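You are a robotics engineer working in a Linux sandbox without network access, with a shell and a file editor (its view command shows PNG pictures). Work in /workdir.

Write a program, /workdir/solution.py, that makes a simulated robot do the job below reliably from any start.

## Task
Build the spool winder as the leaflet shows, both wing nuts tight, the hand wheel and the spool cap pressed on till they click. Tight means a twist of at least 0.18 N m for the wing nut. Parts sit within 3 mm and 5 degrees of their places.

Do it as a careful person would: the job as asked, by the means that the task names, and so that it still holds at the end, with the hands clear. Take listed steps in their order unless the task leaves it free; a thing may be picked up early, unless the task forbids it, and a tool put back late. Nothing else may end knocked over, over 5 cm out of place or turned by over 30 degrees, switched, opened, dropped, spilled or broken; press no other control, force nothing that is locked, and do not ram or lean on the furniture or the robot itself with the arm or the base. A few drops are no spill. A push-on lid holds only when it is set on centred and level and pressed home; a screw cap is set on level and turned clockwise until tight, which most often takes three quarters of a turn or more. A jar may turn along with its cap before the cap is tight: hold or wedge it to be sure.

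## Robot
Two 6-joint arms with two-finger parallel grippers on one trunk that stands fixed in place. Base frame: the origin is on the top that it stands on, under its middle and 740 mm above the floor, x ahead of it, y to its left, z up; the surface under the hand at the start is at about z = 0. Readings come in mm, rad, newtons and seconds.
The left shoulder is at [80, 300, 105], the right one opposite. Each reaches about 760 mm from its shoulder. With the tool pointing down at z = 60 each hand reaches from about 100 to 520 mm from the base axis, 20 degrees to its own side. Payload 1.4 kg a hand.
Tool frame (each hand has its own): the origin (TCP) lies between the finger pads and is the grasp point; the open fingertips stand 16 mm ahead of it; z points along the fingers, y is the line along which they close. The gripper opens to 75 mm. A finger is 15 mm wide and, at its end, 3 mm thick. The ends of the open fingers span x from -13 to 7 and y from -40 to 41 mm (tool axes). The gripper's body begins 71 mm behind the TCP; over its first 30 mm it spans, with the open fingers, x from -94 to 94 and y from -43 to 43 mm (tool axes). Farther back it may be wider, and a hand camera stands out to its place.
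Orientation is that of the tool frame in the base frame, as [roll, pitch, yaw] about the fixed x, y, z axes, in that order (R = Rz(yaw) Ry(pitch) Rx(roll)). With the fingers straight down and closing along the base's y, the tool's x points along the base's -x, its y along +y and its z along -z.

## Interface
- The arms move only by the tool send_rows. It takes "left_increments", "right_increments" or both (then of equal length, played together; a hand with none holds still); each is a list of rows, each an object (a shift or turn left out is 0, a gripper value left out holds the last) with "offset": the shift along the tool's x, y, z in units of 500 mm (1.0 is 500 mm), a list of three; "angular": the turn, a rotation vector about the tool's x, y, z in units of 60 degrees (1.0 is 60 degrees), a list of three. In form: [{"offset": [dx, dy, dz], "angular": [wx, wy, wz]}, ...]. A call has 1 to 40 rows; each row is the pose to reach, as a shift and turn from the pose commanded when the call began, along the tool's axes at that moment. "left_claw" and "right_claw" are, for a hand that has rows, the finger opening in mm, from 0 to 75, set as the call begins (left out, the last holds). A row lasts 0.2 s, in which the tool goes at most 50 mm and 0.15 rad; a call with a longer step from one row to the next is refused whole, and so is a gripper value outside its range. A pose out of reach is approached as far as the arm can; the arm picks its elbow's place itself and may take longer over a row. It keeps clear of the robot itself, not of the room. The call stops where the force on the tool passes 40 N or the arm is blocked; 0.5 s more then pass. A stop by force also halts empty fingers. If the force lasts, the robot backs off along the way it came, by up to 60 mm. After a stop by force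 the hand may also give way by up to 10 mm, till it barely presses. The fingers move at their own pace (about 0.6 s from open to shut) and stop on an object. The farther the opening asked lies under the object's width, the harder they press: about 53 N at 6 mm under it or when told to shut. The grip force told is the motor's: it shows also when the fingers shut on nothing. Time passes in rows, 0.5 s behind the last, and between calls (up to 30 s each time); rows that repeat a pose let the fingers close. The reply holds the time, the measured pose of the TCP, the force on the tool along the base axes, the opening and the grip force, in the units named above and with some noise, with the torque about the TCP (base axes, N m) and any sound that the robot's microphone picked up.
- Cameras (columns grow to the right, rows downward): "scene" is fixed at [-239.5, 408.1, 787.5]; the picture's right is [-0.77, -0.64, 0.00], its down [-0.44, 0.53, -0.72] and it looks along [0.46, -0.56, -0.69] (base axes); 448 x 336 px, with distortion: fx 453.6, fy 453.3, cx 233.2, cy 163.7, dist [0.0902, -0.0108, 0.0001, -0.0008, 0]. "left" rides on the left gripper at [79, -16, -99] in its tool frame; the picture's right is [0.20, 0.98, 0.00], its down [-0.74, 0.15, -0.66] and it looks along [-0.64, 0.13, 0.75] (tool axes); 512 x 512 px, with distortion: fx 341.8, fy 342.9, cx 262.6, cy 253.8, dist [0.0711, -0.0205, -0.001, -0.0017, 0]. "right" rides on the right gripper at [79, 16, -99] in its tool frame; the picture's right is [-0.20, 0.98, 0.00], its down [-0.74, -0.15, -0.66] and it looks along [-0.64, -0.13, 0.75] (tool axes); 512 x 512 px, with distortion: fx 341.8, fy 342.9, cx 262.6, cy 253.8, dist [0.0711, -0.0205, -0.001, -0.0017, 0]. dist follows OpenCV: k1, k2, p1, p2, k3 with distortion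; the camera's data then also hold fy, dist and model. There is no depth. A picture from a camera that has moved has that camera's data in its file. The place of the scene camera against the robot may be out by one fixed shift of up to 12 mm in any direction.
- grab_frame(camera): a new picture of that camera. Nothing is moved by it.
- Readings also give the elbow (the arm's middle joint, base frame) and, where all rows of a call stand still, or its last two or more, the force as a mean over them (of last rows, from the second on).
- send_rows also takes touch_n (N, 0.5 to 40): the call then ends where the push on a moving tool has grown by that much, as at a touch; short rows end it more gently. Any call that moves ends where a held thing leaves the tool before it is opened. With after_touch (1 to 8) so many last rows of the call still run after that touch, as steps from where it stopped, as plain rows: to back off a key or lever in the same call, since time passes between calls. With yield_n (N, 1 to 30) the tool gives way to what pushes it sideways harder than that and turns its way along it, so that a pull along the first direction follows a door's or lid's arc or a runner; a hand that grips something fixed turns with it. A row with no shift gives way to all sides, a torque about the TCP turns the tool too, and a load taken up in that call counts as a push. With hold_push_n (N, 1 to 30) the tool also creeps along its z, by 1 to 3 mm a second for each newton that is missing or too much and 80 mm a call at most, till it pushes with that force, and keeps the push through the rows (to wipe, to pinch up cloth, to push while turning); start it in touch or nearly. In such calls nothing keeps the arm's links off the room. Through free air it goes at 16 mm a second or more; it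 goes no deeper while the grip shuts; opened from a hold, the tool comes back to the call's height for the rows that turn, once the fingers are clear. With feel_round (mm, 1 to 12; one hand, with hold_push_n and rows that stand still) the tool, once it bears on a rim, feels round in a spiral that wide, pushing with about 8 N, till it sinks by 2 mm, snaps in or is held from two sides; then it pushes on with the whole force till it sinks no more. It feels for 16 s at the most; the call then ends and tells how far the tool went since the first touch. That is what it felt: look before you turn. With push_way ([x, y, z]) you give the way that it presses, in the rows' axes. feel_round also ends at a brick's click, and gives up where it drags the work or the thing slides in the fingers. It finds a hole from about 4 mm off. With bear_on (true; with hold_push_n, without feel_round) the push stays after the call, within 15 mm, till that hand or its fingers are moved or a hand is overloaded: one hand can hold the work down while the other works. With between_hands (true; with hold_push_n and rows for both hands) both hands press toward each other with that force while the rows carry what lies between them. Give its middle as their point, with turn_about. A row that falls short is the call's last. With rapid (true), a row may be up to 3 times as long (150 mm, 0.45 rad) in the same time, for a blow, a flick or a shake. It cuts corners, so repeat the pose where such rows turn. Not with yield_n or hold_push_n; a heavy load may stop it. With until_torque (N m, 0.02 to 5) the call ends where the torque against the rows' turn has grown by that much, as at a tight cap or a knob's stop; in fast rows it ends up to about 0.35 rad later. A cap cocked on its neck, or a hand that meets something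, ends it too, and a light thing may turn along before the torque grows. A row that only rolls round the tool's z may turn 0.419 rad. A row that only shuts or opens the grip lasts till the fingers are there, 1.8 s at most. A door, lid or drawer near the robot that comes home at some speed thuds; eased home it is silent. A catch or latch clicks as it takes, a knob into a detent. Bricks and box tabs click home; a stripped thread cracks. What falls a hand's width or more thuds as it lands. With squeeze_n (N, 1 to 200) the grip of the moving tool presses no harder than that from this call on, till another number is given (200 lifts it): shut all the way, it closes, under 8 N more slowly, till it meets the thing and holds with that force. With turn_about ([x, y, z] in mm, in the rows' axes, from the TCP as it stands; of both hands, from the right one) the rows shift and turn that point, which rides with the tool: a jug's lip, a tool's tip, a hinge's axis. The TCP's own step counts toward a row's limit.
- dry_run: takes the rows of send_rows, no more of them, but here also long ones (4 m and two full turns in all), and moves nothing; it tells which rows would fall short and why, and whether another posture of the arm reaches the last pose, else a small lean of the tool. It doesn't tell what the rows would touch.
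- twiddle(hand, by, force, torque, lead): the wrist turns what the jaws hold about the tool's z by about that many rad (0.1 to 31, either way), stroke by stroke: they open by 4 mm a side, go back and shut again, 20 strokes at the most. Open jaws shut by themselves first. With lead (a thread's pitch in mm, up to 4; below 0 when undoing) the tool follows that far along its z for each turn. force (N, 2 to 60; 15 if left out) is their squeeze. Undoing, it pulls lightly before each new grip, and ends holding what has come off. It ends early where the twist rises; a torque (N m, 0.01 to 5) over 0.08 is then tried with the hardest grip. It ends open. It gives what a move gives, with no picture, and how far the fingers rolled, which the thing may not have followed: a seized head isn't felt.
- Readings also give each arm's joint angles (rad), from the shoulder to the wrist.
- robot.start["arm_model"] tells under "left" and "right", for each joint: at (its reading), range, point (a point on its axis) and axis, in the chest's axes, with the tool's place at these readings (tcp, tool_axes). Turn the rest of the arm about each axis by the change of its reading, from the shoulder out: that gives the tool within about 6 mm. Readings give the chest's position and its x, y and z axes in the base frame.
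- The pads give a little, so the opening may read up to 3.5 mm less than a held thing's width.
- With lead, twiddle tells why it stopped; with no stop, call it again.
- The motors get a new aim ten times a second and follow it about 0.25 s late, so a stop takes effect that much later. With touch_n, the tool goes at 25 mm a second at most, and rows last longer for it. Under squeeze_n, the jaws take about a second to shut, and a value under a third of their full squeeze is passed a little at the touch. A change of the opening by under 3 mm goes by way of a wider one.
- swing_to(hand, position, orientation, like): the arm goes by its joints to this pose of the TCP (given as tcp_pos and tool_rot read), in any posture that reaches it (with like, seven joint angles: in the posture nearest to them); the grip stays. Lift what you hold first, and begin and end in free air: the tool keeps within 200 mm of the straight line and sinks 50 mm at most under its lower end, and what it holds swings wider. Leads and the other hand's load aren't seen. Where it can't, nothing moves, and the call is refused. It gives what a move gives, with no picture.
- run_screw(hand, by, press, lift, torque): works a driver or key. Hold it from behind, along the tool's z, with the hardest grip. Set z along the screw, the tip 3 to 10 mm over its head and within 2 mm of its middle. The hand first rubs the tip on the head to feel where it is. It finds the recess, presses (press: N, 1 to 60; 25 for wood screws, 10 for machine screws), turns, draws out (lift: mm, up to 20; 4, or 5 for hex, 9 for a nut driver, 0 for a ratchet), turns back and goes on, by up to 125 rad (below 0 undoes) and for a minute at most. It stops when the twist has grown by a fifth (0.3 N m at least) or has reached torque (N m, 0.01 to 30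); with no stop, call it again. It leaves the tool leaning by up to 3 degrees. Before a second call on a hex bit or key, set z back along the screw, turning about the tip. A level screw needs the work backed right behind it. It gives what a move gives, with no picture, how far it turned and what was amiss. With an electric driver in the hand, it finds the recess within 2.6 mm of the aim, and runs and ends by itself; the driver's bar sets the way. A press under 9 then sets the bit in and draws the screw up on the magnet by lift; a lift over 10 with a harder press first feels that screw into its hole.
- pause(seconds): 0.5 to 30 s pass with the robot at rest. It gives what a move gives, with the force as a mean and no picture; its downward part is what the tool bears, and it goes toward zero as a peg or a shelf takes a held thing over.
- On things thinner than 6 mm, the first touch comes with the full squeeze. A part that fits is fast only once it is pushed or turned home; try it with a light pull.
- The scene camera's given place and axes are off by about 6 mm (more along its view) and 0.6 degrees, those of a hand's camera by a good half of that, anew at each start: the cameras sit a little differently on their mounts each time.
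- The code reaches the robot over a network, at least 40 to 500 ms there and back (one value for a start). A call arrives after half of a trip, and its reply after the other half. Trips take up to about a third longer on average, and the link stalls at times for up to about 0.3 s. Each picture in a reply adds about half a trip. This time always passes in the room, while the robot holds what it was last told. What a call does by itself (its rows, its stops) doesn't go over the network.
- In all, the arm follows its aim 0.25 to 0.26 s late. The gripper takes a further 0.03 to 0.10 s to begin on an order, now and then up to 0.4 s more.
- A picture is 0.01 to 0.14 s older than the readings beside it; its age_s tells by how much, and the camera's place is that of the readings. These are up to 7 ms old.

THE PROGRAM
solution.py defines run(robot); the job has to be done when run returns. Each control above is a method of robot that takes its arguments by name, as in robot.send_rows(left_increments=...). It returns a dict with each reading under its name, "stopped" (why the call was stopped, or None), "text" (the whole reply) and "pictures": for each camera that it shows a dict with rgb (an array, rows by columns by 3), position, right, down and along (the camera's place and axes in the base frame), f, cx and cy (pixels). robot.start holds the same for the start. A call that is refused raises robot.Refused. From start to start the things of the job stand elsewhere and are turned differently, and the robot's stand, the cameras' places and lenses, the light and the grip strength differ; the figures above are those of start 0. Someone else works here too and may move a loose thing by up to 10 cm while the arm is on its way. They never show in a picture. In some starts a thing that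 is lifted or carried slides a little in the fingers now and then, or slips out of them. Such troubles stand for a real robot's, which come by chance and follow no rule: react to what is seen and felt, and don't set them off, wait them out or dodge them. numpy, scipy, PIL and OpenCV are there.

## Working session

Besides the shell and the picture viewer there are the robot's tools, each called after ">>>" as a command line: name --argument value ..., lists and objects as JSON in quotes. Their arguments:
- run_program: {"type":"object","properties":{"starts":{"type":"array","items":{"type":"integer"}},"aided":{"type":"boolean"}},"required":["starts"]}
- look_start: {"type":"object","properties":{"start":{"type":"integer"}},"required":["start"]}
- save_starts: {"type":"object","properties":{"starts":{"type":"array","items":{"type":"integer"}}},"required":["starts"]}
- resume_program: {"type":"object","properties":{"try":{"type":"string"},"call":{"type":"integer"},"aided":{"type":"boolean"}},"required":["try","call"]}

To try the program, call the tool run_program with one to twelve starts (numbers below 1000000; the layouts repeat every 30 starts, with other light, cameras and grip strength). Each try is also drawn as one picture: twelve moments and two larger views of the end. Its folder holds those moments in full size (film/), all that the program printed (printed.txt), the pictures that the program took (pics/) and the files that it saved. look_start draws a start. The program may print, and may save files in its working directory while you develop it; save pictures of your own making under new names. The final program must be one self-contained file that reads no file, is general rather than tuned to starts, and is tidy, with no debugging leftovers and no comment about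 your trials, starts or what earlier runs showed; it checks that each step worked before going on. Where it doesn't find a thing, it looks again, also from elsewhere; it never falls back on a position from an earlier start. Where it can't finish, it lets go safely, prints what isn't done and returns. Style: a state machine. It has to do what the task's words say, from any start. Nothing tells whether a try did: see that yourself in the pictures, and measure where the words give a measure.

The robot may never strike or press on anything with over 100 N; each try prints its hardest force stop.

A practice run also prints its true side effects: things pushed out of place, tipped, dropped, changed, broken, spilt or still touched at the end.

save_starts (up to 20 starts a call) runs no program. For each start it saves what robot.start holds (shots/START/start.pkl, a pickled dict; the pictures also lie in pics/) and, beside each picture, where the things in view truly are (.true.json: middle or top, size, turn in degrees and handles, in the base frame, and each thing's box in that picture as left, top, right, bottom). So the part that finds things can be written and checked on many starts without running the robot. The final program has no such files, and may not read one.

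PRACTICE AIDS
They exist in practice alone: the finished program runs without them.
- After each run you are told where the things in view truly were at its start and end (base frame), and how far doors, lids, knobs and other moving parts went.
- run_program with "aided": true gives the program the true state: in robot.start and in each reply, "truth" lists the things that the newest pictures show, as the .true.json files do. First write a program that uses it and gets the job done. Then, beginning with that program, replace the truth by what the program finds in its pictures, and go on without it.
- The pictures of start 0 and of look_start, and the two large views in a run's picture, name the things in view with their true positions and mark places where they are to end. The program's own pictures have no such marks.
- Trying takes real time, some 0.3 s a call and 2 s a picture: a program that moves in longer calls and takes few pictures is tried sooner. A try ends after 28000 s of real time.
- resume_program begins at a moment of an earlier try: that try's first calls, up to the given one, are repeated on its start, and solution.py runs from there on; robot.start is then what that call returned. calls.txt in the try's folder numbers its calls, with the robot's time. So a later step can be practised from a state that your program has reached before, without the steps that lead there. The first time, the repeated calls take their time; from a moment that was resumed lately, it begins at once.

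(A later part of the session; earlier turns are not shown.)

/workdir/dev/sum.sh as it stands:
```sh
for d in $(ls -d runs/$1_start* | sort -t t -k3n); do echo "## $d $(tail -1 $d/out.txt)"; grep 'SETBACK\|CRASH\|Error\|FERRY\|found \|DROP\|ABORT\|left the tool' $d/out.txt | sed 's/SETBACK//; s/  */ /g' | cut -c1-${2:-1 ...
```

>>> run_program --starts '[125,126,128,129,130,132,134,136,137,139,140,143]' --aided true

```text
start 125: the program ran to its end; ended at 1206 s after 485 calls; force stops 0; side effects: none; picture: runs/039_start125/film.png
truly, at the start (base frame, mm): winder base middle [345.0, -34.0, 23.0], turned -88.0 degrees; crank gear middle [404.0, 166.0, 18.0], turned 41.0 degrees; small idler gear middle [185.0, -26.0, 8.0], turned 97.0 degrees; large idler gear middle [201.0, -106.0, 8.0], turned 52.0 degrees; spindle gear middle [327.0, 288.0, 33.0], turned -119.0 degrees; winder pillar middle [374.0, 270.0, 8.0], turned -104.0 degrees; winder pillar middle [235.0, 145.0, 8.0], turned -83.0 degrees; winder bridge middle [470.0, -50.0, 4.0], turned -84.0 degrees; spool collar middle [169.0, -248.0, 4.0], turned -157.0 degrees; empty sample spool middle [345.0, -344.0, 13.0], turned -142.0 degrees; guide post middle [442.0, -301.0, 32.0], turned -115.0 degrees; guide roller middle [504.0, -338.0, 7.0], turned 66.0 degrees; wing nut middle [142.0, 136.0, 8.0], turned 74.0 degrees; hand wheel middle [122.0, -152.0, 21.0], turned -95.0 degrees; spool cap middle [466.0, -393.0, 7.0], turned -111.0 degrees; fluted nut middle [400.0, 340.0, 6.0], turned -90.0 degrees
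truly, at the end (base frame, mm): winder base middle [345.0, -34.0, 23.0], turned -88.0 degrees; steel axle middle [230.0, -250.0, 11.0], turned -89.0 degrees; steel axle middle [263.0, -314.0, 21.0], turned -87.0 degrees; crank gear middle [404.0, 166.0, 18.0], turned 41.0 degrees; small idler gear middle [185.0, -26.0, 8.0], turned 97.0 degrees; large idler gear middle [201.0, -106.0, 8.0], turned 52.0 degrees; spindle gear middle [327.0, 288.0, 33.0], turned -119.0 degrees; winder pillar middle [374.0, 270.0, 8.0], turned -104.0 degrees; winder bridge middle [470.0, -50.0, 4.0], turned -84.0 degrees; spool collar middle [169.0, -248.0, 4.0], turned -157.0 degrees; empty sample spool middle [345.0, -344.0, 13.0], turned -142.0 degrees; guide post middle [442.0, -301.0, 32.0], turned -115.0 degrees; guide roller middle [504.0, -338.0, 7.0], turned 66.0 degrees; hand wheel middle [122.0, -152.0, 21.0], turned -95.0 degrees; spool cap middle [466.0, -393.0, 7.0], turned -111.0 degrees; axle holder middle [262.0, -283.0, 7.0], turned -87.0 degrees
carry: staged drop
carry: staged drop
verify: the axle is not on its seat
verify: the axle is not on its seat
verify: the axle is not on its seat
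approach: the axle is not where it was
carry: staged drop
search: the axle is nowhere to be seen
left 17

start 126: the program ran to its end; ended at 1239 s after 617 calls; force stops 0; side effects: none; picture: runs/039_start126/film.png
truly, at the start (base frame, mm): winder base middle [341.0, -338.0, 23.0], turned -84.0 degrees; steel axle middle [274.0, -520.0, 21.0], turned -92.0 degrees; steel axle middle [273.0, -552.0, 21.0], turned -92.0 degrees; steel axle middle [272.0, -584.0, 21.0], turned -92.0 degrees; steel axle middle [271.0, -616.0, 21.0], turned -92.0 degrees; crank gear middle [338.0, -87.0, 18.0], turned 67.0 degrees; small idler gear middle [238.0, -191.0, 8.0], turned 14.0 degrees; spindle gear middle [417.0, -118.0, 33.0], turned -17.0 degrees; winder pillar middle [246.0, -264.0, 8.0], turned -125.0 degrees; winder pillar middle [333.0, 35.0, 8.0], turned 4.0 degrees; winder bridge middle [474.0, -380.0, 4.0], turned -87.0 degrees; spool collar middle [475.0, -610.0, 4.0], turned 31.0 degrees; empty sample spool middle [91.0, -466.0, 13.0], turned 62.0 degrees; guide post middle [373.0, -672.0, 32.0], turned 91.0 degrees; guide roller middle [211.0, -355.0, 7.0], turned 47.0 degrees; wing nut middle [467.0, -185.0, 8.0], turned -90.0 degrees
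truly, at the end (base frame, mm): winder base middle [341.0, -338.0, 23.0], turned -84.0 degrees; steel axle middle [358.0, -320.0, 21.0], turned -69.0 degrees; steel axle middle [249.0, -294.0, 17.0], turned 174.0 degrees; steel axle middle [361.0, -354.0, 21.0], turned 155.0 degrees; steel axle middle [354.0, -281.0, 21.0], turned -30.0 degrees; crank gear middle [338.0, -87.0, 18.0], turned 67.0 degrees; small idler gear middle [238.0, -191.0, 8.0], turned 14.0 degrees; large idler gear middle [190.0, -38.0, 8.0], turned 93.0 degrees; winder pillar middle [246.0, -264.0, 8.0], turned -125.0 degrees; winder bridge middle [474.0, -380.0, 4.0], turned -87.0 degrees; spool collar middle [475.0, -610.0, 4.0], turned 31.0 degrees; empty sample spool middle [91.0, -466.0, 13.0], turned 62.0 degrees; guide post middle [373.0, -672.0, 32.0], turned 91.0 degrees; guide roller middle [211.0, -355.0, 7.0], turned 47.0 degrees; wing nut middle [467.0, -185.0, 8.0], turned -90.0 degrees; hand wheel middle [390.0, -600.0, 21.0], turned -137.0 degrees
carry: staged drop
carry: staged drop
carry: staged drop
carry: staged drop
verify: the axle is not on its seat
verify: the axle is not on its seat
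verify: the axle is not on its seat
approach: the axle is not where it was
left 16

start 128: the program ran to its end; ended at 1179 s after 603 calls; force stops 1, the hardest at 40 N; side effects: none; picture: runs/039_start128/film.png
truly, at the start (base frame, mm): winder base middle [339.0, -31.0, 23.0], turned -89.0 degrees; steel axle middle [392.0, -196.0, 21.0], turned -117.0 degrees; steel axle middle [378.0, -225.0, 21.0], turned -117.0 degrees; steel axle middle [363.0, -254.0, 21.0], turned -117.0 degrees; steel axle middle [349.0, -282.0, 21.0], turned -117.0 degrees; crank gear middle [110.0, 39.0, 18.0], turned -65.0 degrees; small idler gear middle [137.0, -87.0, 8.0], turned -32.0 degrees; large idler gear middle [400.0, 206.0, 8.0], turned 16.0 degrees; spindle gear middle [237.0, -7.0, 33.0], turned -163.0 degrees; winder pillar middle [134.0, 146.0, 8.0], turned 71.0 degrees; winder pillar middle [318.0, 283.0, 8.0], turned 131.0 degrees; winder bridge middle [457.0, -29.0, 4.0], turned -100.0 degrees; spool collar middle [267.0, -324.0, 4.0], turned -132.0 degrees; empty sample spool middle [476.0, -365.0, 13.0], turned 169.0 degrees; guide post middle [260.0, -240.0, 32.0], turned -136.0 degrees; guide roller middle [191.0, -109.0, 7.0], turned -48.0 degrees
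truly, at the end (base frame, mm): winder base middle [339.0, -31.0, 23.0], turned -89.0 degrees; steel axle middle [379.0, -51.0, 31.0], turned -91.0 degrees; steel axle middle [357.0, -15.0, 21.0], turned -75.0 degrees; small idler gear middle [136.0, -91.0, 8.0], turned -33.0 degrees; large idler gear middle [400.0, 206.0, 8.0], turned 16.0 degrees; winder bridge middle [457.0, -29.0, 4.0], turned -100.0 degrees; spool collar middle [267.0, -324.0, 4.0], turned -132.0 degrees; empty sample spool middle [476.0, -365.0, 13.0], turned 169.0 degrees; guide post middle [260.0, -240.0, 32.0], turned -136.0 degrees; guide roller middle [191.0, -109.0, 7.0], turned -48.0 degrees; wing nut middle [339.0, 234.0, 8.0], turned -33.0 degrees; wing nut middle [390.0, 142.0, 8.0], turned 154.0 degrees; hand wheel middle [179.0, -212.0, 21.0], turned 120.0 degrees; spool cap middle [552.0, -288.0, 7.0], turned 52.0 degrees; axle holder middle [362.0, -258.0, 7.0], turned -118.0 degrees; hot end mount middle [315.0, -570.0, 13.0], turned -97.0 degrees
carry: staged drop
verify: the axle is not on its seat
verify: the axle is not on its seat
verify: the axle is not on its seat
approach: the axle is not where it was
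set_down: stopped in row 3 (left hand): the force on the tool passed its limit at 40 N (the readings are from after the stop); the commanded pose is now the measured one
approach: the axle is not where it was
carry: staged drop
verify: the axle is not on its seat
verify: the axle is not on its seat
verify: the axle is not on its seat
approach: the axle is not where it was
left 17

start 129: the program ran to its end; ended at 1156 s after 516 calls; force stops 0; side effects: none; picture: runs/039_start129/film.png
truly, at the start (base frame, mm): winder base middle [330.0, -138.0, 23.0], turned -92.0 degrees; steel axle middle [153.0, -319.0, 21.0], turned -52.0 degrees; steel axle middle [173.0, -344.0, 21.0], turned -52.0 degrees; steel axle middle [192.0, -369.0, 21.0], turned -52.0 degrees; steel axle middle [212.0, -395.0, 21.0], turned -52.0 degrees; crank gear middle [236.0, 126.0, 18.0], turned -85.0 degrees; small idler gear middle [236.0, -126.0, 8.0], turned -101.0 degrees; large idler gear middle [327.0, 130.0, 8.0], turned 81.0 degrees; spindle gear middle [343.0, 201.0, 33.0], turned -58.0 degrees; winder pillar middle [345.0, 254.0, 8.0], turned 118.0 degrees; winder bridge middle [425.0, -52.0, 4.0], turned 86.0 degrees; spool collar middle [515.0, -455.0, 4.0], turned -44.0 degrees; empty sample spool middle [169.0, -209.0, 13.0], turned -88.0 degrees; guide post middle [512.0, -363.0, 32.0], turned 28.0 degrees; guide roller middle [386.0, -435.0, 7.0], turned 73.0 degrees; wing nut middle [414.0, 95.0, 8.0], turned -175.0 degrees
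truly, at the end (base frame, mm): winder base middle [330.0, -138.0, 23.0], turned -92.0 degrees; steel axle middle [153.0, -319.0, 21.0], turned -51.0 degrees; steel axle middle [190.0, -343.0, 31.0], turned -43.0 degrees; steel axle middle [349.0, -123.0, 21.0], turned -56.0 degrees; steel axle middle [350.0, -83.0, 21.0], turned 71.0 degrees; small idler gear middle [236.0, -126.0, 8.0], turned -101.0 degrees; large idler gear middle [327.0, 130.0, 8.0], turned 81.0 degrees; spindle gear middle [343.0, 201.0, 33.0], turned -58.0 degrees; winder pillar middle [345.0, 254.0, 8.0], turned 118.0 degrees; winder bridge middle [425.0, -52.0, 4.0], turned 86.0 degrees; spool collar middle [515.0, -455.0, 4.0], turned -44.0 degrees; empty sample spool middle [169.0, -209.0, 13.0], turned -88.0 degrees; guide post middle [512.0, -363.0, 32.0], turned 28.0 degrees; guide roller middle [386.0, -435.0, 7.0], turned 73.0 degrees; hand wheel middle [355.0, -337.0, 21.0], turned -65.0 degrees; spool cap middle [469.0, -325.0, 7.0], turned 98.0 degrees
carry: staged drop
carry: staged drop
carry: staged drop
search: the axle is nowhere to be seen
left 17

start 130: the program ran to its end; ended at 970 s after 425 calls; force stops 0; side effects: none; picture: runs/039_start130/film.png
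truly, at the start (base frame, mm): winder base middle [345.0, -13.0, 23.0], turned 87.0 degrees; crank gear middle [196.0, 72.0, 18.0], turned -72.0 degrees; small idler gear middle [212.0, -57.0, 8.0], turned -159.0 degrees; spindle gear middle [330.0, 348.0, 33.0], turned -101.0 degrees; winder bridge middle [453.0, -20.0, 4.0], turned 81.0 degrees; spool collar middle [534.0, -335.0, 4.0], turned 116.0 degrees; empty sample spool middle [435.0, -231.0, 13.0], turned -98.0 degrees; guide post middle [122.0, -77.0, 32.0], turned 98.0 degrees; guide roller middle [381.0, -330.0, 7.0], turned -26.0 degrees; wing nut middle [414.0, 260.0, 8.0], turned -54.0 degrees; wing nut middle [421.0, 185.0, 8.0], turned 38.0 degrees; hand wheel middle [331.0, -246.0, 21.0], turned 125.0 degrees; spool cap middle [137.0, -319.0, 7.0], turned -99.0 degrees; fluted nut middle [400.0, 390.0, 6.0], turned -90.0 degrees; fluted nut middle [335.0, 400.0, 6.0], turned -90.0 degrees; flat fuse middle [255.0, 367.0, 16.0], turned -90.0 degrees
truly, at the end (base frame, mm): winder base middle [345.0, -13.0, 23.0], turned 87.0 degrees; steel axle middle [323.0, -68.0, 21.0], turned -131.0 degrees; steel axle middle [330.0, 40.0, 21.0], turned -80.0 degrees; steel axle middle [326.0, -28.0, 21.0], turned 11.0 degrees; steel axle middle [328.0, 6.0, 21.0], turned -177.0 degrees; crank gear middle [196.0, 72.0, 18.0], turned -72.0 degrees; small idler gear middle [118.0, -34.0, 8.0], turned -153.0 degrees; large idler gear middle [188.0, 205.0, 8.0], turned 26.0 degrees; spindle gear middle [330.0, 348.0, 33.0], turned -101.0 degrees; winder pillar middle [272.0, 180.0, 8.0], turned -76.0 degrees; winder pillar middle [344.0, 146.0, 8.0], turned -3.0 degrees; winder bridge middle [453.0, -20.0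, 4.0], turned 81.0 degrees; spool collar middle [534.0, -335.0, 4.0], turned 116.0 degrees; empty sample spool middle [435.0, -231.0, 13.0], turned -98.0 degrees; guide post middle [122.0, -77.0, 32.0], turned 98.0 degrees; guide roller middle [381.0, -330.0, 7.0], turned -26.0 degrees
carry: staged drop
verify: the axle is not on its seat
verify: the axle is not on its seat
verify: the axle is not on its seat
carry: staged drop
work_down: the axle does not go down
carry: staged drop
carry: staged drop
left 15

start 132: the program ran to its end; ended at 1094 s after 596 calls; force stops 0; side effects: none; picture: runs/039_start132/film.png
truly, at the start (base frame, mm): winder base middle [334.0, -5.0, 23.0], turned -96.0 degrees; crank gear middle [394.0, 170.0, 18.0], turned 162.0 degrees; spindle gear middle [246.0, 267.0, 33.0], turned 177.0 degrees; winder pillar middle [356.0, 361.0, 8.0], turned 87.0 degrees; winder pillar middle [144.0, 37.0, 8.0], turned 155.0 degrees; winder bridge middle [452.0, -1.0, 4.0], turned -94.0 degrees; spool collar middle [229.0, -97.0, 4.0], turned 84.0 degrees; empty sample spool middle [437.0, -256.0, 13.0], turned -111.0 degrees; guide post middle [159.0, -348.0, 32.0], turned -51.0 degrees; guide roller middle [540.0, -290.0, 7.0], turned -36.0 degrees; wing nut middle [372.0, 284.0, 8.0], turned -165.0 degrees; wing nut middle [189.0, 342.0, 8.0], turned -61.0 degrees; hand wheel middle [330.0, -230.0, 21.0], turned -70.0 degrees; spool cap middle [238.0, -372.0, 7.0], turned -73.0 degrees; fluted nut middle [400.0, 390.0, 6.0], turned -90.0 degrees; fluted nut middle [335.0, 400.0, 6.0], turned -90.0 degrees
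truly, at the end (base frame, mm): winder base middle [334.0, -5.0, 23.0], turned -96.0 degrees; steel axle middle [358.0, 49.0, 21.0], turned 19.0 degrees; steel axle middle [350.0, -25.0, 21.0], turned -50.0 degrees; steel axle middle [354.0, 9.0, 21.0], turned -67.0 degrees; steel axle middle [347.0, -59.0, 21.0], turned 86.0 degrees; crank gear middle [394.0, 170.0, 18.0], turned 162.0 degrees; small idler gear middle [149.0, 221.0, 8.0], turned -76.0 degrees; large idler gear middle [223.0, 123.0, 8.0], turned -85.0 degrees; spindle gear middle [246.0, 267.0, 33.0], turned 177.0 degrees; winder pillar middle [356.0, 361.0, 8.0], turned 87.0 degrees; winder pillar middle [144.0, 37.0, 8.0], turned 155.0 degrees; winder bridge middle [452.0, -1.0, 4.0], turned -94.0 degrees; spool collar middle [229.0, -97.0, 4.0], turned 84.0 degrees; guide post middle [159.0, -348.0, 32.0], turned -51.0 degrees; wing nut middle [372.0, 284.0, 8.0], turned -165.0 degrees; wing nut middle [189.0, 342.0, 8.0], turned -61.0 degrees
carry: staged drop
verify: the fingers missed the axle
verify: the axle is not on its seat
verify: the axle is not on its seat
carry: staged drop
carry: staged drop
verify: the axle is not on its seat
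verify: the axle is not on its seat
verify: the axle is not on its seat
carry: staged drop
verify: the axle is not on its seat
verify: the fingers missed the axle
verify: the fingers missed the axle
left 15

start 134: the program ran to its end; ended at 1046 s after 543 calls; force stops 0; side effects: none; picture: runs/039_start134/film.png
truly, at the start (base frame, mm): winder base middle [327.0, -320.0, 23.0], turned -90.0 degrees; crank gear middle [349.0, -123.0, 18.0], turned -84.0 degrees; small idler gear middle [424.0, -157.0, 8.0], turned -48.0 degrees; large idler gear middle [161.0, -216.0, 8.0], turned 12.0 degrees; spindle gear middle [174.0, 47.0, 33.0], turned 83.0 degrees; winder pillar middle [341.0, 46.0, 8.0], turned 34.0 degrees; winder pillar middle [416.0, -61.0, 8.0], turned -98.0 degrees; winder bridge middle [457.0, -322.0, 4.0], turned -98.0 degrees; spool collar middle [440.0, -498.0, 4.0], turned -40.0 degrees; empty sample spool middle [201.0, -338.0, 13.0], turned 81.0 degrees; guide post middle [93.0, -456.0, 32.0], turned 5.0 degrees; guide roller middle [139.0, -426.0, 7.0], turned -53.0 degrees; wing nut middle [120.0, -131.0, 8.0], turned -102.0 degrees; wing nut middle [240.0, -47.0, 8.0], turned 159.0 degrees; hand wheel middle [333.0, -592.0, 21.0], turned -78.0 degrees; spool cap middle [455.0, -555.0, 7.0], turned 77.0 degrees
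truly, at the end (base frame, mm): winder base middle [327.0, -320.0, 23.0], turned -90.0 degrees; steel axle middle [328.0, -307.0, 18.0], turned -91.0 degrees; steel axle middle [345.0, -264.0, 21.0], turned -21.0 degrees; crank gear middle [349.0, -123.0, 18.0], turned -84.0 degrees; small idler gear middle [424.0, -157.0, 8.0], turned -48.0 degrees; large idler gear middle [161.0, -216.0, 8.0], turned 12.0 degrees; spindle gear middle [174.0, 47.0, 33.0], turned 83.0 degrees; winder pillar middle [341.0, 46.0, 8.0], turned 34.0 degrees; winder pillar middle [416.0, -61.0, 8.0], turned -98.0 degrees; winder bridge middle [457.0, -322.0, 4.0], turned -98.0 degrees; spool collar middle [440.0, -498.0, 4.0], turned -40.0 degrees; empty sample spool middle [201.0, -338.0, 13.0], turned 81.0 degrees; guide post middle [93.0, -456.0, 32.0], turned 5.0 degrees; guide roller middle [139.0, -426.0, 7.0], turned -53.0 degrees; wing nut middle [120.0, -131.0, 8.0], turned -102.0 degrees; wing nut middle [240.0, -47.0, 8.0], turned 159.0 degrees
carry: staged drop
verify: the axle is not on its seat
verify: the axle is not on its seat
verify: the axle is not on its seat
search: the axle is nowhere to be seen
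carry: staged drop
verify: the axle is not on its seat
verify: the axle is not on its seat
verify: the axle is not on its seat
approach: the axle is not where it was
approach: the axle is not where it was
left 18

start 136: the program ran to its end; ended at 1146 s after 620 calls; force stops 0; side effects: none; picture: runs/039_start136/film.png
truly, at the start (base frame, mm): winder base middle [333.0, -228.0, 23.0], turned -96.0 degrees; steel axle middle [285.0, -479.0, 21.0], turned -85.0 degrees; crank gear middle [301.0, -40.0, 18.0], turned -60.0 degrees; small idler gear middle [196.0, -52.0, 8.0], turned 172.0 degrees; large idler gear middle [188.0, -229.0, 8.0], turned 139.0 degrees; spindle gear middle [281.0, 105.0, 33.0], turned 114.0 degrees; winder pillar middle [174.0, -131.0, 8.0], turned 103.0 degrees; winder bridge middle [433.0, -217.0, 4.0], turned -90.0 degrees; spool collar middle [80.0, -486.0, 4.0], turned -1.0 degrees; empty sample spool middle [426.0, -529.0, 13.0], turned 107.0 degrees; guide post middle [230.0, -330.0, 32.0], turned -104.0 degrees; guide roller middle [547.0, -488.0, 7.0], turned -101.0 degrees; wing nut middle [126.0, 50.0, 8.0], turned -142.0 degrees; wing nut middle [421.0, 19.0, 8.0], turned -9.0 degrees; hand wheel middle [429.0, -432.0, 21.0], turned -117.0 degrees; spool cap middle [200.0, -395.0, 7.0], turned -123.0 degrees
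truly, at the end (base frame, mm): winder base middle [333.0, -228.0, 23.0], turned -96.0 degrees; crank gear middle [301.0, -40.0, 18.0], turned -60.0 degrees; small idler gear middle [196.0, -52.0, 8.0], turned 172.0 degrees; large idler gear middle [188.0, -229.0, 8.0], turned 139.0 degrees; spindle gear middle [281.0, 105.0, 33.0], turned 114.0 degrees; winder pillar middle [174.0, -131.0, 8.0], turned 103.0 degrees; winder bridge middle [433.0, -217.0, 4.0], turned -90.0 degrees; spool collar middle [80.0, -486.0, 4.0], turned -1.0 degrees; empty sample spool middle [426.0, -529.0, 13.0], turned 107.0 degrees; guide post middle [230.0, -330.0, 32.0], turned -104.0 degrees; guide roller middle [547.0, -488.0, 7.0], turned -101.0 degrees; wing nut middle [126.0, 50.0, 8.0], turned -142.0 degrees; hand wheel middle [429.0, -432.0, 21.0], turned -117.0 degrees; spool cap middle [199.0, -395.0, 7.0], turned -123.0 degrees; terminal block middle [255.0, 299.0, 17.0], turned -90.0 degrees; control board middle [363.0, 450.0, 31.0], turned -90.0 degrees
carry: staged drop
verify: the fingers missed the axle
verify: the axle is not on its seat
verify: the axle is not on its seat
work_down: the axle does not go down
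carry: staged drop
pick: the fingers missed the axle
carry: staged drop
verify: the axle is not on its seat
verify: the axle is not on its seat
verify: the axle is not on its seat
approach: the axle is not where it was
left 16

start 137: the program ran to its end; ended at 332 s after 146 calls; force stops 0; side effects: none; picture: runs/039_start137/film.png
truly, at the start (base frame, mm): winder base middle [321.0, -310.0, 23.0], turned -79.0 degrees; steel axle middle [258.0, -482.0, 21.0], turned -92.0 degrees; steel axle middle [257.0, -514.0, 21.0], turned -92.0 degrees; steel axle middle [256.0, -546.0, 21.0], turned -92.0 degrees; steel axle middle [255.0, -578.0, 21.0], turned -92.0 degrees; crank gear middle [184.0, -260.0, 18.0], turned 46.0 degrees; small idler gear middle [271.0, -124.0, 8.0], turned -161.0 degrees; large idler gear middle [366.0, 30.0, 8.0], turned 77.0 degrees; spindle gear middle [142.0, -118.0, 33.0], turned -73.0 degrees; winder pillar middle [444.0, -192.0, 8.0], turned -28.0 degrees; winder pillar middle [320.0, -94.0, 8.0], turned -98.0 degrees; winder bridge middle [468.0, -371.0, 4.0], turned -85.0 degrees; spool collar middle [360.0, -644.0, 4.0], turned -85.0 degrees; empty sample spool middle [454.0, -540.0, 13.0], turned -92.0 degrees; guide post middle [116.0, -554.0, 32.0], turned -43.0 degrees; guide roller middle [414.0, -635.0, 7.0], turned -6.0 degrees
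truly, at the end (base frame, mm): winder base middle [321.0, -310.0, 23.0], turned -79.0 degrees; steel axle middle [258.0, -481.0, 21.0], turned -92.0 degrees; steel axle middle [257.0, -513.0, 21.0], turned -92.0 degrees; steel axle middle [256.0, -545.0, 21.0], turned -92.0 degrees; steel axle middle [350.0, -455.0, 4.0], turned -150.0 degrees; crank gear middle [184.0, -260.0, 18.0], turned 46.0 degrees; small idler gear middle [271.0, -124.0, 8.0], turned -161.0 degrees; large idler gear middle [366.0, 30.0, 8.0], turned 77.0 degrees; spindle gear middle [142.0, -118.0, 33.0], turned -73.0 degrees; winder pillar middle [444.0, -192.0, 8.0], turned -28.0 degrees; winder pillar middle [320.0, -94.0, 8.0], turned -98.0 degrees; winder bridge middle [468.0, -371.0, 4.0], turned -85.0 degrees; spool collar middle [360.0, -644.0, 4.0], turned -85.0 degrees; empty sample spool middle [454.0, -540.0, 13.0], turned -92.0 degrees; guide post middle [116.0, -554.0, 32.0], turned -43.0 degrees; guide roller middle [414.0, -635.0, 7.0], turned -6.0 degrees
carry: staged drop
work_down: a pose is out of reach
carry: a pose is out of reach
carry: a pose is out of reach
carry: a pose is out of reach
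carry: a pose is out of reach
carry: a pose is out of reach
carry: a pose is out of reach
carry: a pose is out of reach
carry: a pose is out of reach
carry: a pose is out of reach
carry: a pose is out of reach
carry: a pose is out of reach
carry: a pose is out of reach
carry: a pose is out of reach
carry: a pose is out of reach
carry: a pose is out of reach
carry: a pose is out of reach
Not done: axle, axle, axle, axle, crank gear, small idler, large idler, spindle gear, pillar, pillar, bridge, wing nut, wing nut, collar, hand wheel, spool, spool cap, guide post, guide roller
left 19

start 139: the program ran to its end; ended at 1099 s after 565 calls; force stops 0; side effects: none; picture: runs/039_start139/film.png
truly, at the start (base frame, mm): winder base middle [186.0, -43.0, 23.0], turned -174.0 degrees; steel axle middle [246.0, -175.0, 21.0], turned -92.0 degrees; steel axle middle [245.0, -207.0, 21.0], turned -92.0 degrees; steel axle middle [244.0, -239.0, 21.0], turned -92.0 degrees; steel axle middle [243.0, -271.0, 21.0], turned -92.0 degrees; crank gear middle [365.0, 83.0, 18.0], turned -178.0 degrees; large idler gear middle [275.0, 125.0, 8.0], turned -81.0 degrees; spindle gear middle [422.0, 318.0, 33.0], turned -6.0 degrees; winder pillar middle [303.0, 58.0, 8.0], turned 133.0 degrees; winder pillar middle [87.0, 67.0, 8.0], turned -29.0 degrees; winder bridge middle [375.0, -147.0, 4.0], turned -86.0 degrees; spool collar middle [447.0, -136.0, 4.0], turned 82.0 degrees; empty sample spool middle [344.0, -316.0, 13.0], turned -157.0 degrees; guide post middle [517.0, -321.0, 32.0], turned -126.0 degrees; guide roller middle [437.0, -264.0, 7.0], turned 164.0 degrees; wing nut middle [194.0, 77.0, 8.0], turned 98.0 degrees
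truly, at the end (base frame, mm): winder base middle [186.0, -43.0, 23.0], turned -174.0 degrees; steel axle middle [246.0, -175.0, 21.0], turned -92.0 degrees; steel axle middle [255.0, -172.0, 31.0], turned -86.0 degrees; steel axle middle [244.0, -239.0, 21.0], turned -92.0 degrees; steel axle middle [243.0, -271.0, 21.0], turned -92.0 degrees; crank gear middle [365.0, 83.0, 18.0], turned -178.0 degrees; large idler gear middle [275.0, 125.0, 8.0], turned -81.0 degrees; spindle gear middle [422.0, 318.0, 33.0], turned -6.0 degrees; winder pillar middle [303.0, 58.0, 8.0], turned 133.0 degrees; winder pillar middle [87.0, 67.0, 8.0], turned -29.0 degrees; winder bridge middle [375.0, -147.0, 4.0], turned -86.0 degrees; spool collar middle [447.0, -136.0, 4.0], turned 82.0 degrees; empty sample spool middle [344.0, -316.0, 13.0], turned -157.0 degrees; guide post middle [517.0, -321.0, 32.0], turned -126.0 degrees; guide roller middle [437.0, -264.0, 7.0], turned 164.0 degrees; wing nut middle [194.0, 77.0, 8.0], turned 98.0 degrees
carry: staged drop
verify: the axle is not on its seat
verify: the axle is not on its seat
verify: the axle is not on its seat
search: the axle is nowhere to be seen
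search: the axle is nowhere to be seen
search: the axle is nowhere to be seen
Not done: axle, axle, axle, axle, crank gear, small idler, large idler, spindle gear, pillar, pillar, bridge, wing nut, wing nut, collar, hand wheel, spool, spool cap, guide post, guide roller
left 19

start 140: the program ran to its end; ended at 1134 s after 558 calls; force stops 0; side effects: none; picture: runs/039_start140/film.png
truly, at the start (base frame, mm): winder base middle [327.0, -20.0, 23.0], turned -90.0 degrees; crank gear middle [368.0, 191.0, 18.0], turned -70.0 degrees; small idler gear middle [222.0, -11.0, 8.0], turned 45.0 degrees; large idler gear middle [144.0, 85.0, 8.0], turned -31.0 degrees; spindle gear middle [257.0, 178.0, 33.0], turned 84.0 degrees; winder pillar middle [239.0, 80.0, 8.0], turned 123.0 degrees; winder pillar middle [154.0, 314.0, 8.0], turned -27.0 degrees; winder bridge middle [437.0, -30.0, 4.0], turned -81.0 degrees; spool collar middle [571.0, -330.0, 4.0], turned 61.0 degrees; empty sample spool middle [245.0, -286.0, 13.0], turned -45.0 degrees; guide post middle [447.0, -197.0, 32.0], turned 158.0 degrees; guide roller middle [230.0, -116.0, 7.0], turned -27.0 degrees; wing nut middle [158.0, 212.0, 8.0], turned -33.0 degrees; wing nut middle [444.0, 138.0, 8.0], turned -26.0 degrees; hand wheel middle [338.0, -238.0, 21.0], turned -64.0 degrees; spool cap middle [135.0, -350.0, 7.0], turned -7.0 degrees
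truly, at the end (base frame, mm): winder base middle [327.0, -20.0, 23.0], turned -90.0 degrees; crank gear middle [368.0, 191.0, 18.0], turned -70.0 degrees; small idler gear middle [222.0, -11.0, 8.0], turned 45.0 degrees; large idler gear middle [144.0, 85.0, 8.0], turned -31.0 degrees; spindle gear middle [257.0, 178.0, 33.0], turned 84.0 degrees; winder pillar middle [239.0, 80.0, 8.0], turned 123.0 degrees; winder pillar middle [154.0, 314.0, 8.0], turned -27.0 degrees; winder bridge middle [437.0, -30.0, 4.0], turned -81.0 degrees; spool collar middle [571.0, -330.0, 4.0], turned 61.0 degrees; empty sample spool middle [245.0, -286.0, 13.0], turned -45.0 degrees; guide post middle [447.0, -197.0, 32.0], turned 158.0 degrees; guide roller middle [230.0, -116.0, 7.0], turned -27.0 degrees; wing nut middle [158.0, 212.0, 8.0], turned -33.0 degrees; wing nut middle [444.0, 138.0, 8.0], turned -26.0 degrees; hand wheel middle [338.0, -238.0, 21.0], turned -64.0 degrees; spool cap middle [135.0, -350.0, 7.0], turned -7.0 degrees
carry: staged drop
verify: the fingers missed the axle
verify: the axle is not on its seat
verify: the axle is not on its seat
search: the axle is nowhere to be seen
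search: the axle is nowhere to be seen
left 19

start 143: the program ran to its end; ended at 1055 s after 528 calls; force stops 0; side effects: none; picture: runs/039_start143/film.png
truly, at the start (base frame, mm): winder base middle [318.0, -222.0, 23.0], turned -96.0 degrees; steel axle middle [268.0, -422.0, 21.0], turned -76.0 degrees; steel axle middle [276.0, -453.0, 21.0], turned -76.0 degrees; steel axle middle [283.0, -484.0, 21.0], turned -76.0 degrees; crank gear middle [367.0, 8.0, 18.0], turned -23.0 degrees; small idler gear middle [264.0, 112.0, 8.0], turned 26.0 degrees; large idler gear middle [368.0, 93.0, 8.0], turned 33.0 degrees; spindle gear middle [297.0, -28.0, 33.0], turned -96.0 degrees; winder pillar middle [138.0, -5.0, 8.0], turned -91.0 degrees; winder pillar middle [113.0, -52.0, 8.0], turned 64.0 degrees; winder bridge middle [441.0, -239.0, 4.0], turned -103.0 degrees; spool collar middle [177.0, -462.0, 4.0], turned 35.0 degrees; empty sample spool middle [168.0, -374.0, 13.0], turned 54.0 degrees; guide post middle [151.0, -273.0, 32.0], turned -177.0 degrees; guide roller middle [357.0, -414.0, 7.0], turned 176.0 degrees; wing nut middle [431.0, 117.0, 8.0], turned -119.0 degrees
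truly, at the end (base frame, mm): winder base middle [318.0, -223.0, 23.0], turned -96.0 degrees; steel axle middle [286.0, -255.0, 18.0], turned 106.0 degrees; steel axle middle [334.0, -242.0, 21.0], turned -179.0 degrees; steel axle middle [338.0, -208.0, 21.0], turned -179.0 degrees; steel axle middle [342.0, -168.0, 21.0], turned -73.0 degrees; crank gear middle [367.0, 8.0, 18.0], turned -23.0 degrees; small idler gear middle [264.0, 112.0, 8.0], turned 26.0 degrees; large idler gear middle [368.0, 93.0, 8.0], turned 33.0 degrees; spindle gear middle [297.0, -28.0, 33.0], turned -96.0 degrees; winder pillar middle [138.0, -5.0, 8.0], turned -91.0 degrees; winder pillar middle [113.0, -52.0, 8.0], turned 64.0 degrees; winder bridge middle [441.0, -239.0, 4.0], turned -103.0 degrees; spool collar middle [177.0, -462.0, 4.0], turned 35.0 degrees; empty sample spool middle [168.0, -374.0, 13.0], turned 54.0 degrees; guide post middle [151.0, -273.0, 32.0], turned -177.0 degrees; guide roller middle [357.0, -414.0, 7.0], turned 176.0 degrees
carry: staged drop
verify: the axle is not on its seat
verify: the axle is not on its seat
verify: the axle is not on its seat
approach: the axle is not where it was
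carry: staged drop
carry: staged drop
verify: the fingers missed the axle
verify: the axle is not on its seat
verify: the axle is not on its seat
carry: staged drop
verify: the axle is not on its seat
verify: the axle is not on its seat
verify: the axle is not on its seat
left 16
```

```bash
cd /workdir && ls && wc -l src/*.py && bash dev/sum.sh 039 160 14 | head -220
```

```text
dev
pics
runs
shots
solution.py
src
start0
tmp
   181 src/a_geometry.py
   298 src/b_camera.py
   332 src/c_shapes.py
   287 src/d_finding.py
   181 src/e_arm.py
   160 src/f_room.py
   247 src/g_plan.py
   646 src/h_job.py
  2332 total
## runs/039_start125  485  1206 END todo 17 cpu 396 wall 2527
 83 126 DROP axle 6 14 [ 338.71 -194.04 124.01]
 85 130 carry staged drop
 105 177 found axle [ 361.97 -178.85 3.9 ] lean 90 moved [ 14.83 -66.45 -0.1 ]
 106 209 == axle right [ 391.41 -161.85 3.9 ] lean 90 cost 26.1 tilt 10 10 turn -91 FERRY [ 367. -200.]
 137 305 found axle [ 335.55 -200.45 3.9 ] lean 90 moved [-31.45 -0.45 0. ]
 138 337 == axle right [ 369.55 -200.45 3.9 ] lean 90 cost 4.1 tilt 46 -44 turn 59 FERRY [250. -50.]
 142 350 == axle right [ 359.92 -199.89 3.9 ] lean 90 cost 4.1 tilt 46 -44 turn 59 FERRY [250. -50.]
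 186 466 DROP axle 10 12 [365.44 -20.08 83.47]
 188 469 carry staged drop
 197 483 verify the axle is not on its seat
 206 497 verify the axle is not on its seat
 215 510 verify the axle is not on its seat
 239 566 found axle [366.89 -17.59 17.9 ] lean 90 moved [ 3.55 -0.35 13.68]
 240 597 == axle right [366.89 -17.59 17.9 ] lean 90 cost 4.1 tilt 46 -44 turn 59 FERRY [250. -50.]
## runs/039_start126  617  1239 END todo 16 cpu 385 wall 2520
 82 114 DROP axle 5 17 [ 321.43 -562.28 98.37]
 84 116 carry staged drop
 232 399 found axle [ 322.5 -567.5 0. ] lean 0 moved [-21.9 -71.69 -4. ]
 267 496 DROP axle 1 14 [ 272.78 -583.49 44.18]
 269 498 carry staged drop
 287 523 found axle [ 271.93 -583.91 4. ] lean 0 moved [-20.7 -23.42 0. ]
 320 585 DROP axle 2 13 [ 270.37 -582.87 70.99]
 322 588 carry staged drop
 340 612 found axle [ 313.04 -628.54 3.9 ] lean 90 moved [ 4.9 -93.62 -0.1 ]
 341 643 DROP forced end hold
 341 643 == axle right [ 335.34 -654.2 3.9 ] lean 90 cost 26.3 tilt 10 10 turn -95 FERRY [ 367. -500.]
 370 702 found axle [ 350.55 -499.95 3.9 ] lean 90 moved [-16.45 0.05 0. ]
 371 734 == axle right [ 384.55 -499.95 3.9 ] lean 90 cost 3.3 tilt 46 -44 turn 160 FERRY [ 250. -300.]
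 416 825 DROP axle 10 11 [ 365.42 -388.6 51.56]
## runs/039_start128  603  1179 END todo 17 cpu 337 wall 2520
 82 103 DROP axle 9 13 [376.52 -22.6 109.3 ]
 84 105 carry staged drop
 93 116 verify the axle is not on its seat
 102 128 verify the axle is not on its seat
 111 139 verify the axle is not on its seat
 135 186 found axle [381.17 -4.39 17.9 ] lean 90 moved [ 26.78 -28.88 13.99]
 136 217 == axle right [381.17 -4.39 17.9 ] lean 90 cost 4.0 tilt 46 -44 turn 58 FERRY [ 250. -100.]
 156 264 approach the axle is not where it was
 178 297 found axle [228.22 -80.3 3.9 ] lean 90 moved [-21.78 19.7 3.9 ]
 180 345 == axle left [ 253.88 -102.6 3.9 ] lean 90 cost 5.1 tilt 46 -44 turn -32 FERRY [250. 100.]
 190 370 set_down stopped in row 3 (left hand): the force on the tool passed its limit at 40 N (the readings are from after the stop); the commanded pose is now
 203 397 approach the axle is not where it was
 226 436 found axle [246.81 100.86 3.9 ] lean 90 moved [-3.19 0.86 3.9 ]
 228 488 == axle left [246.81 100.86 3.9 ] lean 90 cost 5.5 tilt -36 54 turn 88 FERRY [350. 150.]
## runs/039_start129  516  1156 END todo 17 cpu 360 wall 2524
 85 120 DROP axle 9 17 [ 337.08 -277.24 117.06]
 87 123 carry staged drop
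 105 156 found axle [ 312.39 -273.82 3.9 ] lean 90 moved [-16.45 -60.45 -0.1 ]
 106 187 DROP forced end hold
 106 187 == axle right [ 312.39 -273.82 3.9 ] lean 90 cost 27.2 tilt 18 18 turn -43 FERRY [ 262.02 -287.98]
 135 260 found axle [ 275.09 -279.91 3.9 ] lean 90 moved [13.07 8.07 0. ]
 136 292 == axle right [ 275.09 -279.91 3.9 ] lean 90 cost 3.9 tilt 46 -44 turn 47 FERRY [ 250. -200.]
 183 396 DROP axle 7 19 [ 257.58 -335.25 113.73]
 185 399 carry staged drop
 204 433 found axle [ 259.43 -330.25 3.9 ] lean 90 moved [-22.73 -29.95 -0.1 ]
 205 465 == axle right [ 229.98 -313.25 3.9 ] lean 90 cost 26.6 tilt 10 10 turn 137 FERRY [ 237.98 -362.02]
 234 546 found axle [ 261.05 -337.95 3.9 ] lean 90 moved [23.07 24.07 0. ]
 235 569 == axle right [ 261.05 -337.95 3.9 ] lean 90 cost 4.1 tilt 46 -44 turn 152 FERRY [ 250. -350.]
 284 677 DROP axle 4 19 [ 189.11 -343.22 104.48]
## runs/039_start130  425   970 END todo 15 cpu 319 wall 2296
 82 118 DROP axle 7 10 [323.89 -72.44 101.6 ]
 84 121 carry staged drop
 93 134 verify the axle is not on its seat
 102 148 verify the axle is not on its seat
 111 162 verify the axle is not on its seat
 135 214 found axle [325.01 -7.97 17.9 ] lean 90 moved [ 0.25 59.98 13.64]
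 137 260 == axle left [327.38 -41.89 17.9 ] lean 90 cost 3.9 tilt 46 -44 turn -56 FERRY [250. 50.]
 182 359 DROP axle 5 12 [ 292.62 -190.01 113.64]
 184 362 carry staged drop
 204 407 found axle [ 318.99 -215.87 3.9 ] lean 90 moved [ 8.06 -107.04 -0.1 ]
 233 520 work_down the axle does not go down
 272 591 DROP axle 5 13 [ 302.03 -222.42 119.57]
 274 594 carry staged drop
 292 622 found axle [ 300.25 -225.28 3.9 ] lean 90 moved [-20.37 -95.22 -0.1 ]
## runs/039_start132  596  1094 END todo 15 cpu 315 wall 2498
 82 97 DROP axle 11 13 [358.35 51.51 76.66]
 84 99 carry staged drop
 96 116 verify the fingers missed the axle
 105 128 verify the axle is not on its seat
 114 137 verify the axle is not on its seat
 137 183 found axle [392.91 25.21 17.9 ] lean 90 moved [ 34.17 -24.69 12.44]
 139 230 == axle left [392.91 25.21 17.9 ] lean 90 cost 4.2 tilt 46 -44 turn -9 FERRY [300. 200.]
 182 321 DROP axle 2 13 [ 152.34 -170.64 73.53]
 184 323 carry staged drop
 202 349 found axle [ 152.92 -169.87 4. ] lean 0 moved [-38.79 -44.79 0. ]
 235 403 DROP axle 2 12 [ 152.4 -171.17 72.58]
 237 405 carry staged drop
 255 431 found axle [ 153.19 -170.82 4. ] lean 0 moved [-44.69 -45.81 0. ]
 277 469 verify the axle is not on its seat
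## runs/039_start134  543  1046 END todo 18 cpu 451 wall 2561
 82 104 DROP axle 12 16 [ 354.55 -295.91 98.07]
 84 106 carry staged drop
 93 119 verify the axle is not on its seat
 102 131 verify the axle is not on its seat
 111 144 verify the axle is not on its seat
 263 421 search the axle is nowhere to be seen
 411 720 found axle [ 355.83 -297.04 14. ] lean 0 moved [ 10.27 -33.56 10.23]
 438 800 DROP axle 13 14 [ 344.59 -302.65 51.16]
 440 803 carry staged drop
 449 816 verify the axle is not on its seat
 458 828 verify the axle is not on its seat
 467 841 verify the axle is not on its seat
 489 874 found axle [ 312.15 -305.5 17.9 ] lean 90 moved [-33.61 -1.34 13.92]
 490 905 == axle right [ 346.15 -305.5 17.9 ] lean 90 cost 8.2 tilt 45 -44 turn 15 FERRY [ 250. -250.]
## runs/039_start136  620  1146 END todo 16 cpu 362 wall 2554
 82 106 DROP axle 14 15 [ 355.77 -177.7 52.63]
 84 108 carry staged drop
 96 127 verify the fingers missed the axle
 105 139 verify the axle is not on its seat
 114 152 verify the axle is not on its seat
 136 190 found axle [ 352.63 -161.67 17.9 ] lean 90 moved [-4.15 12.13 13.54]
 138 234 == axle left [ 352.63 -161.67 17.9 ] lean 90 cost 4.1 tilt 46 -44 turn -25 FERRY [350. 0.]
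 165 297 work_down the axle does not go down
 189 338 DROP axle 2 11 [ 279.5 -411.64 72.79]
 191 341 carry staged drop
 209 367 found axle [ 278.57 -414.51 4. ] lean 0 moved [-35.15 -55.88 -0. ]
 237 418 pick the fingers missed the axle
 250 441 DROP axle 7 11 [ 346.09 -292.56 99.47]
 252 443 carry staged drop
## runs/039_start137  146   332 END todo 19 cpu 167 wall 1084
 82 125 DROP axle 7 15 [ 340.21 -436.44 101.61]
 84 128 carry staged drop
 102 158 found axle [ 343.44 -442.01 3.9 ] lean 90 moved [ 16.55 -69.23 -0.1 ]
 120 257 work_down a pose is out of reach
 123 263 carry a pose is out of reach
 124 265 carry a pose is out of reach
 125 268 carry a pose is out of reach
 126 271 carry a pose is out of reach
 127 274 carry a pose is out of reach
 128 276 carry a pose is out of reach
 129 279 carry a pose is out of reach
 130 282 carry a pose is out of reach
 131 285 carry a pose is out of reach
 132 288 carry a pose is out of reach
## runs/039_start139  565  1099 END todo 19 cpu 332 wall 2426
 84 106 DROP axle 4 10 [ 253.86 -172.78 103.29]
 86 108 carry staged drop
 91 114 verify the axle is not on its seat
 100 127 verify the axle is not on its seat
 109 140 verify the axle is not on its seat
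 263 435 search the axle is nowhere to be seen
 413 749 search the axle is nowhere to be seen
 563 1064 search the axle is nowhere to be seen
## runs/039_start140  558  1134 END todo 19 cpu 326 wall 2523
 82 118 DROP axle 8 13 [274.2 23.96 123.28]
 84 121 carry staged drop
 92 133 verify the fingers missed the axle
 101 147 verify the axle is not on its seat
 110 158 verify the axle is not on its seat
 263 471 search the axle is nowhere to be seen
 413 806 search the axle is nowhere to be seen
 558 1134 ABORT wall limit
## runs/039_start143  528  1055 END todo 16 cpu 399 wall 2520
 82 96 DROP axle 13 14 [ 340.76 -168.74 49.96]
 84 98 carry staged drop
 93 110 verify the axle is not on its seat
 102 122 verify the axle is not on its seat
 111 134 verify the axle is not on its seat
 133 169 found axle [ 365.78 -150.02 17.9 ] lean 90 moved [23.47 17.62 14.03]
 134 200 == axle right [ 365.78 -150.02 17.9 ] lean 90 cost 4.0 tilt 46 -44 turn -174 FERRY [ 400. -250.]
 150 240 approach the axle is not where it was
 174 283 found axle [ 400.05 -255.45 3.9 ] lean 90 moved [ 0.05 -5.45 3.9 ]
 209 397 DROP axle 6 14 [ 322.08 -371.94 103.04]
 211 400 carry staged drop
 229 425 found axle [ 286.49 -382.29 3.9 ] lean 90 moved [-39.37 -69.85 -0.1 ]
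 230 455 == axle right [ 286.49 -382.29 3.9 ] lean 90 cost 26.4 tilt 10 10 turn 96 FERRY [ 333. -450.]
 259 518 found axle [ 334.05 -449.95 3.9 ] lean 90 moved [1.05 0.05 0. ]
```

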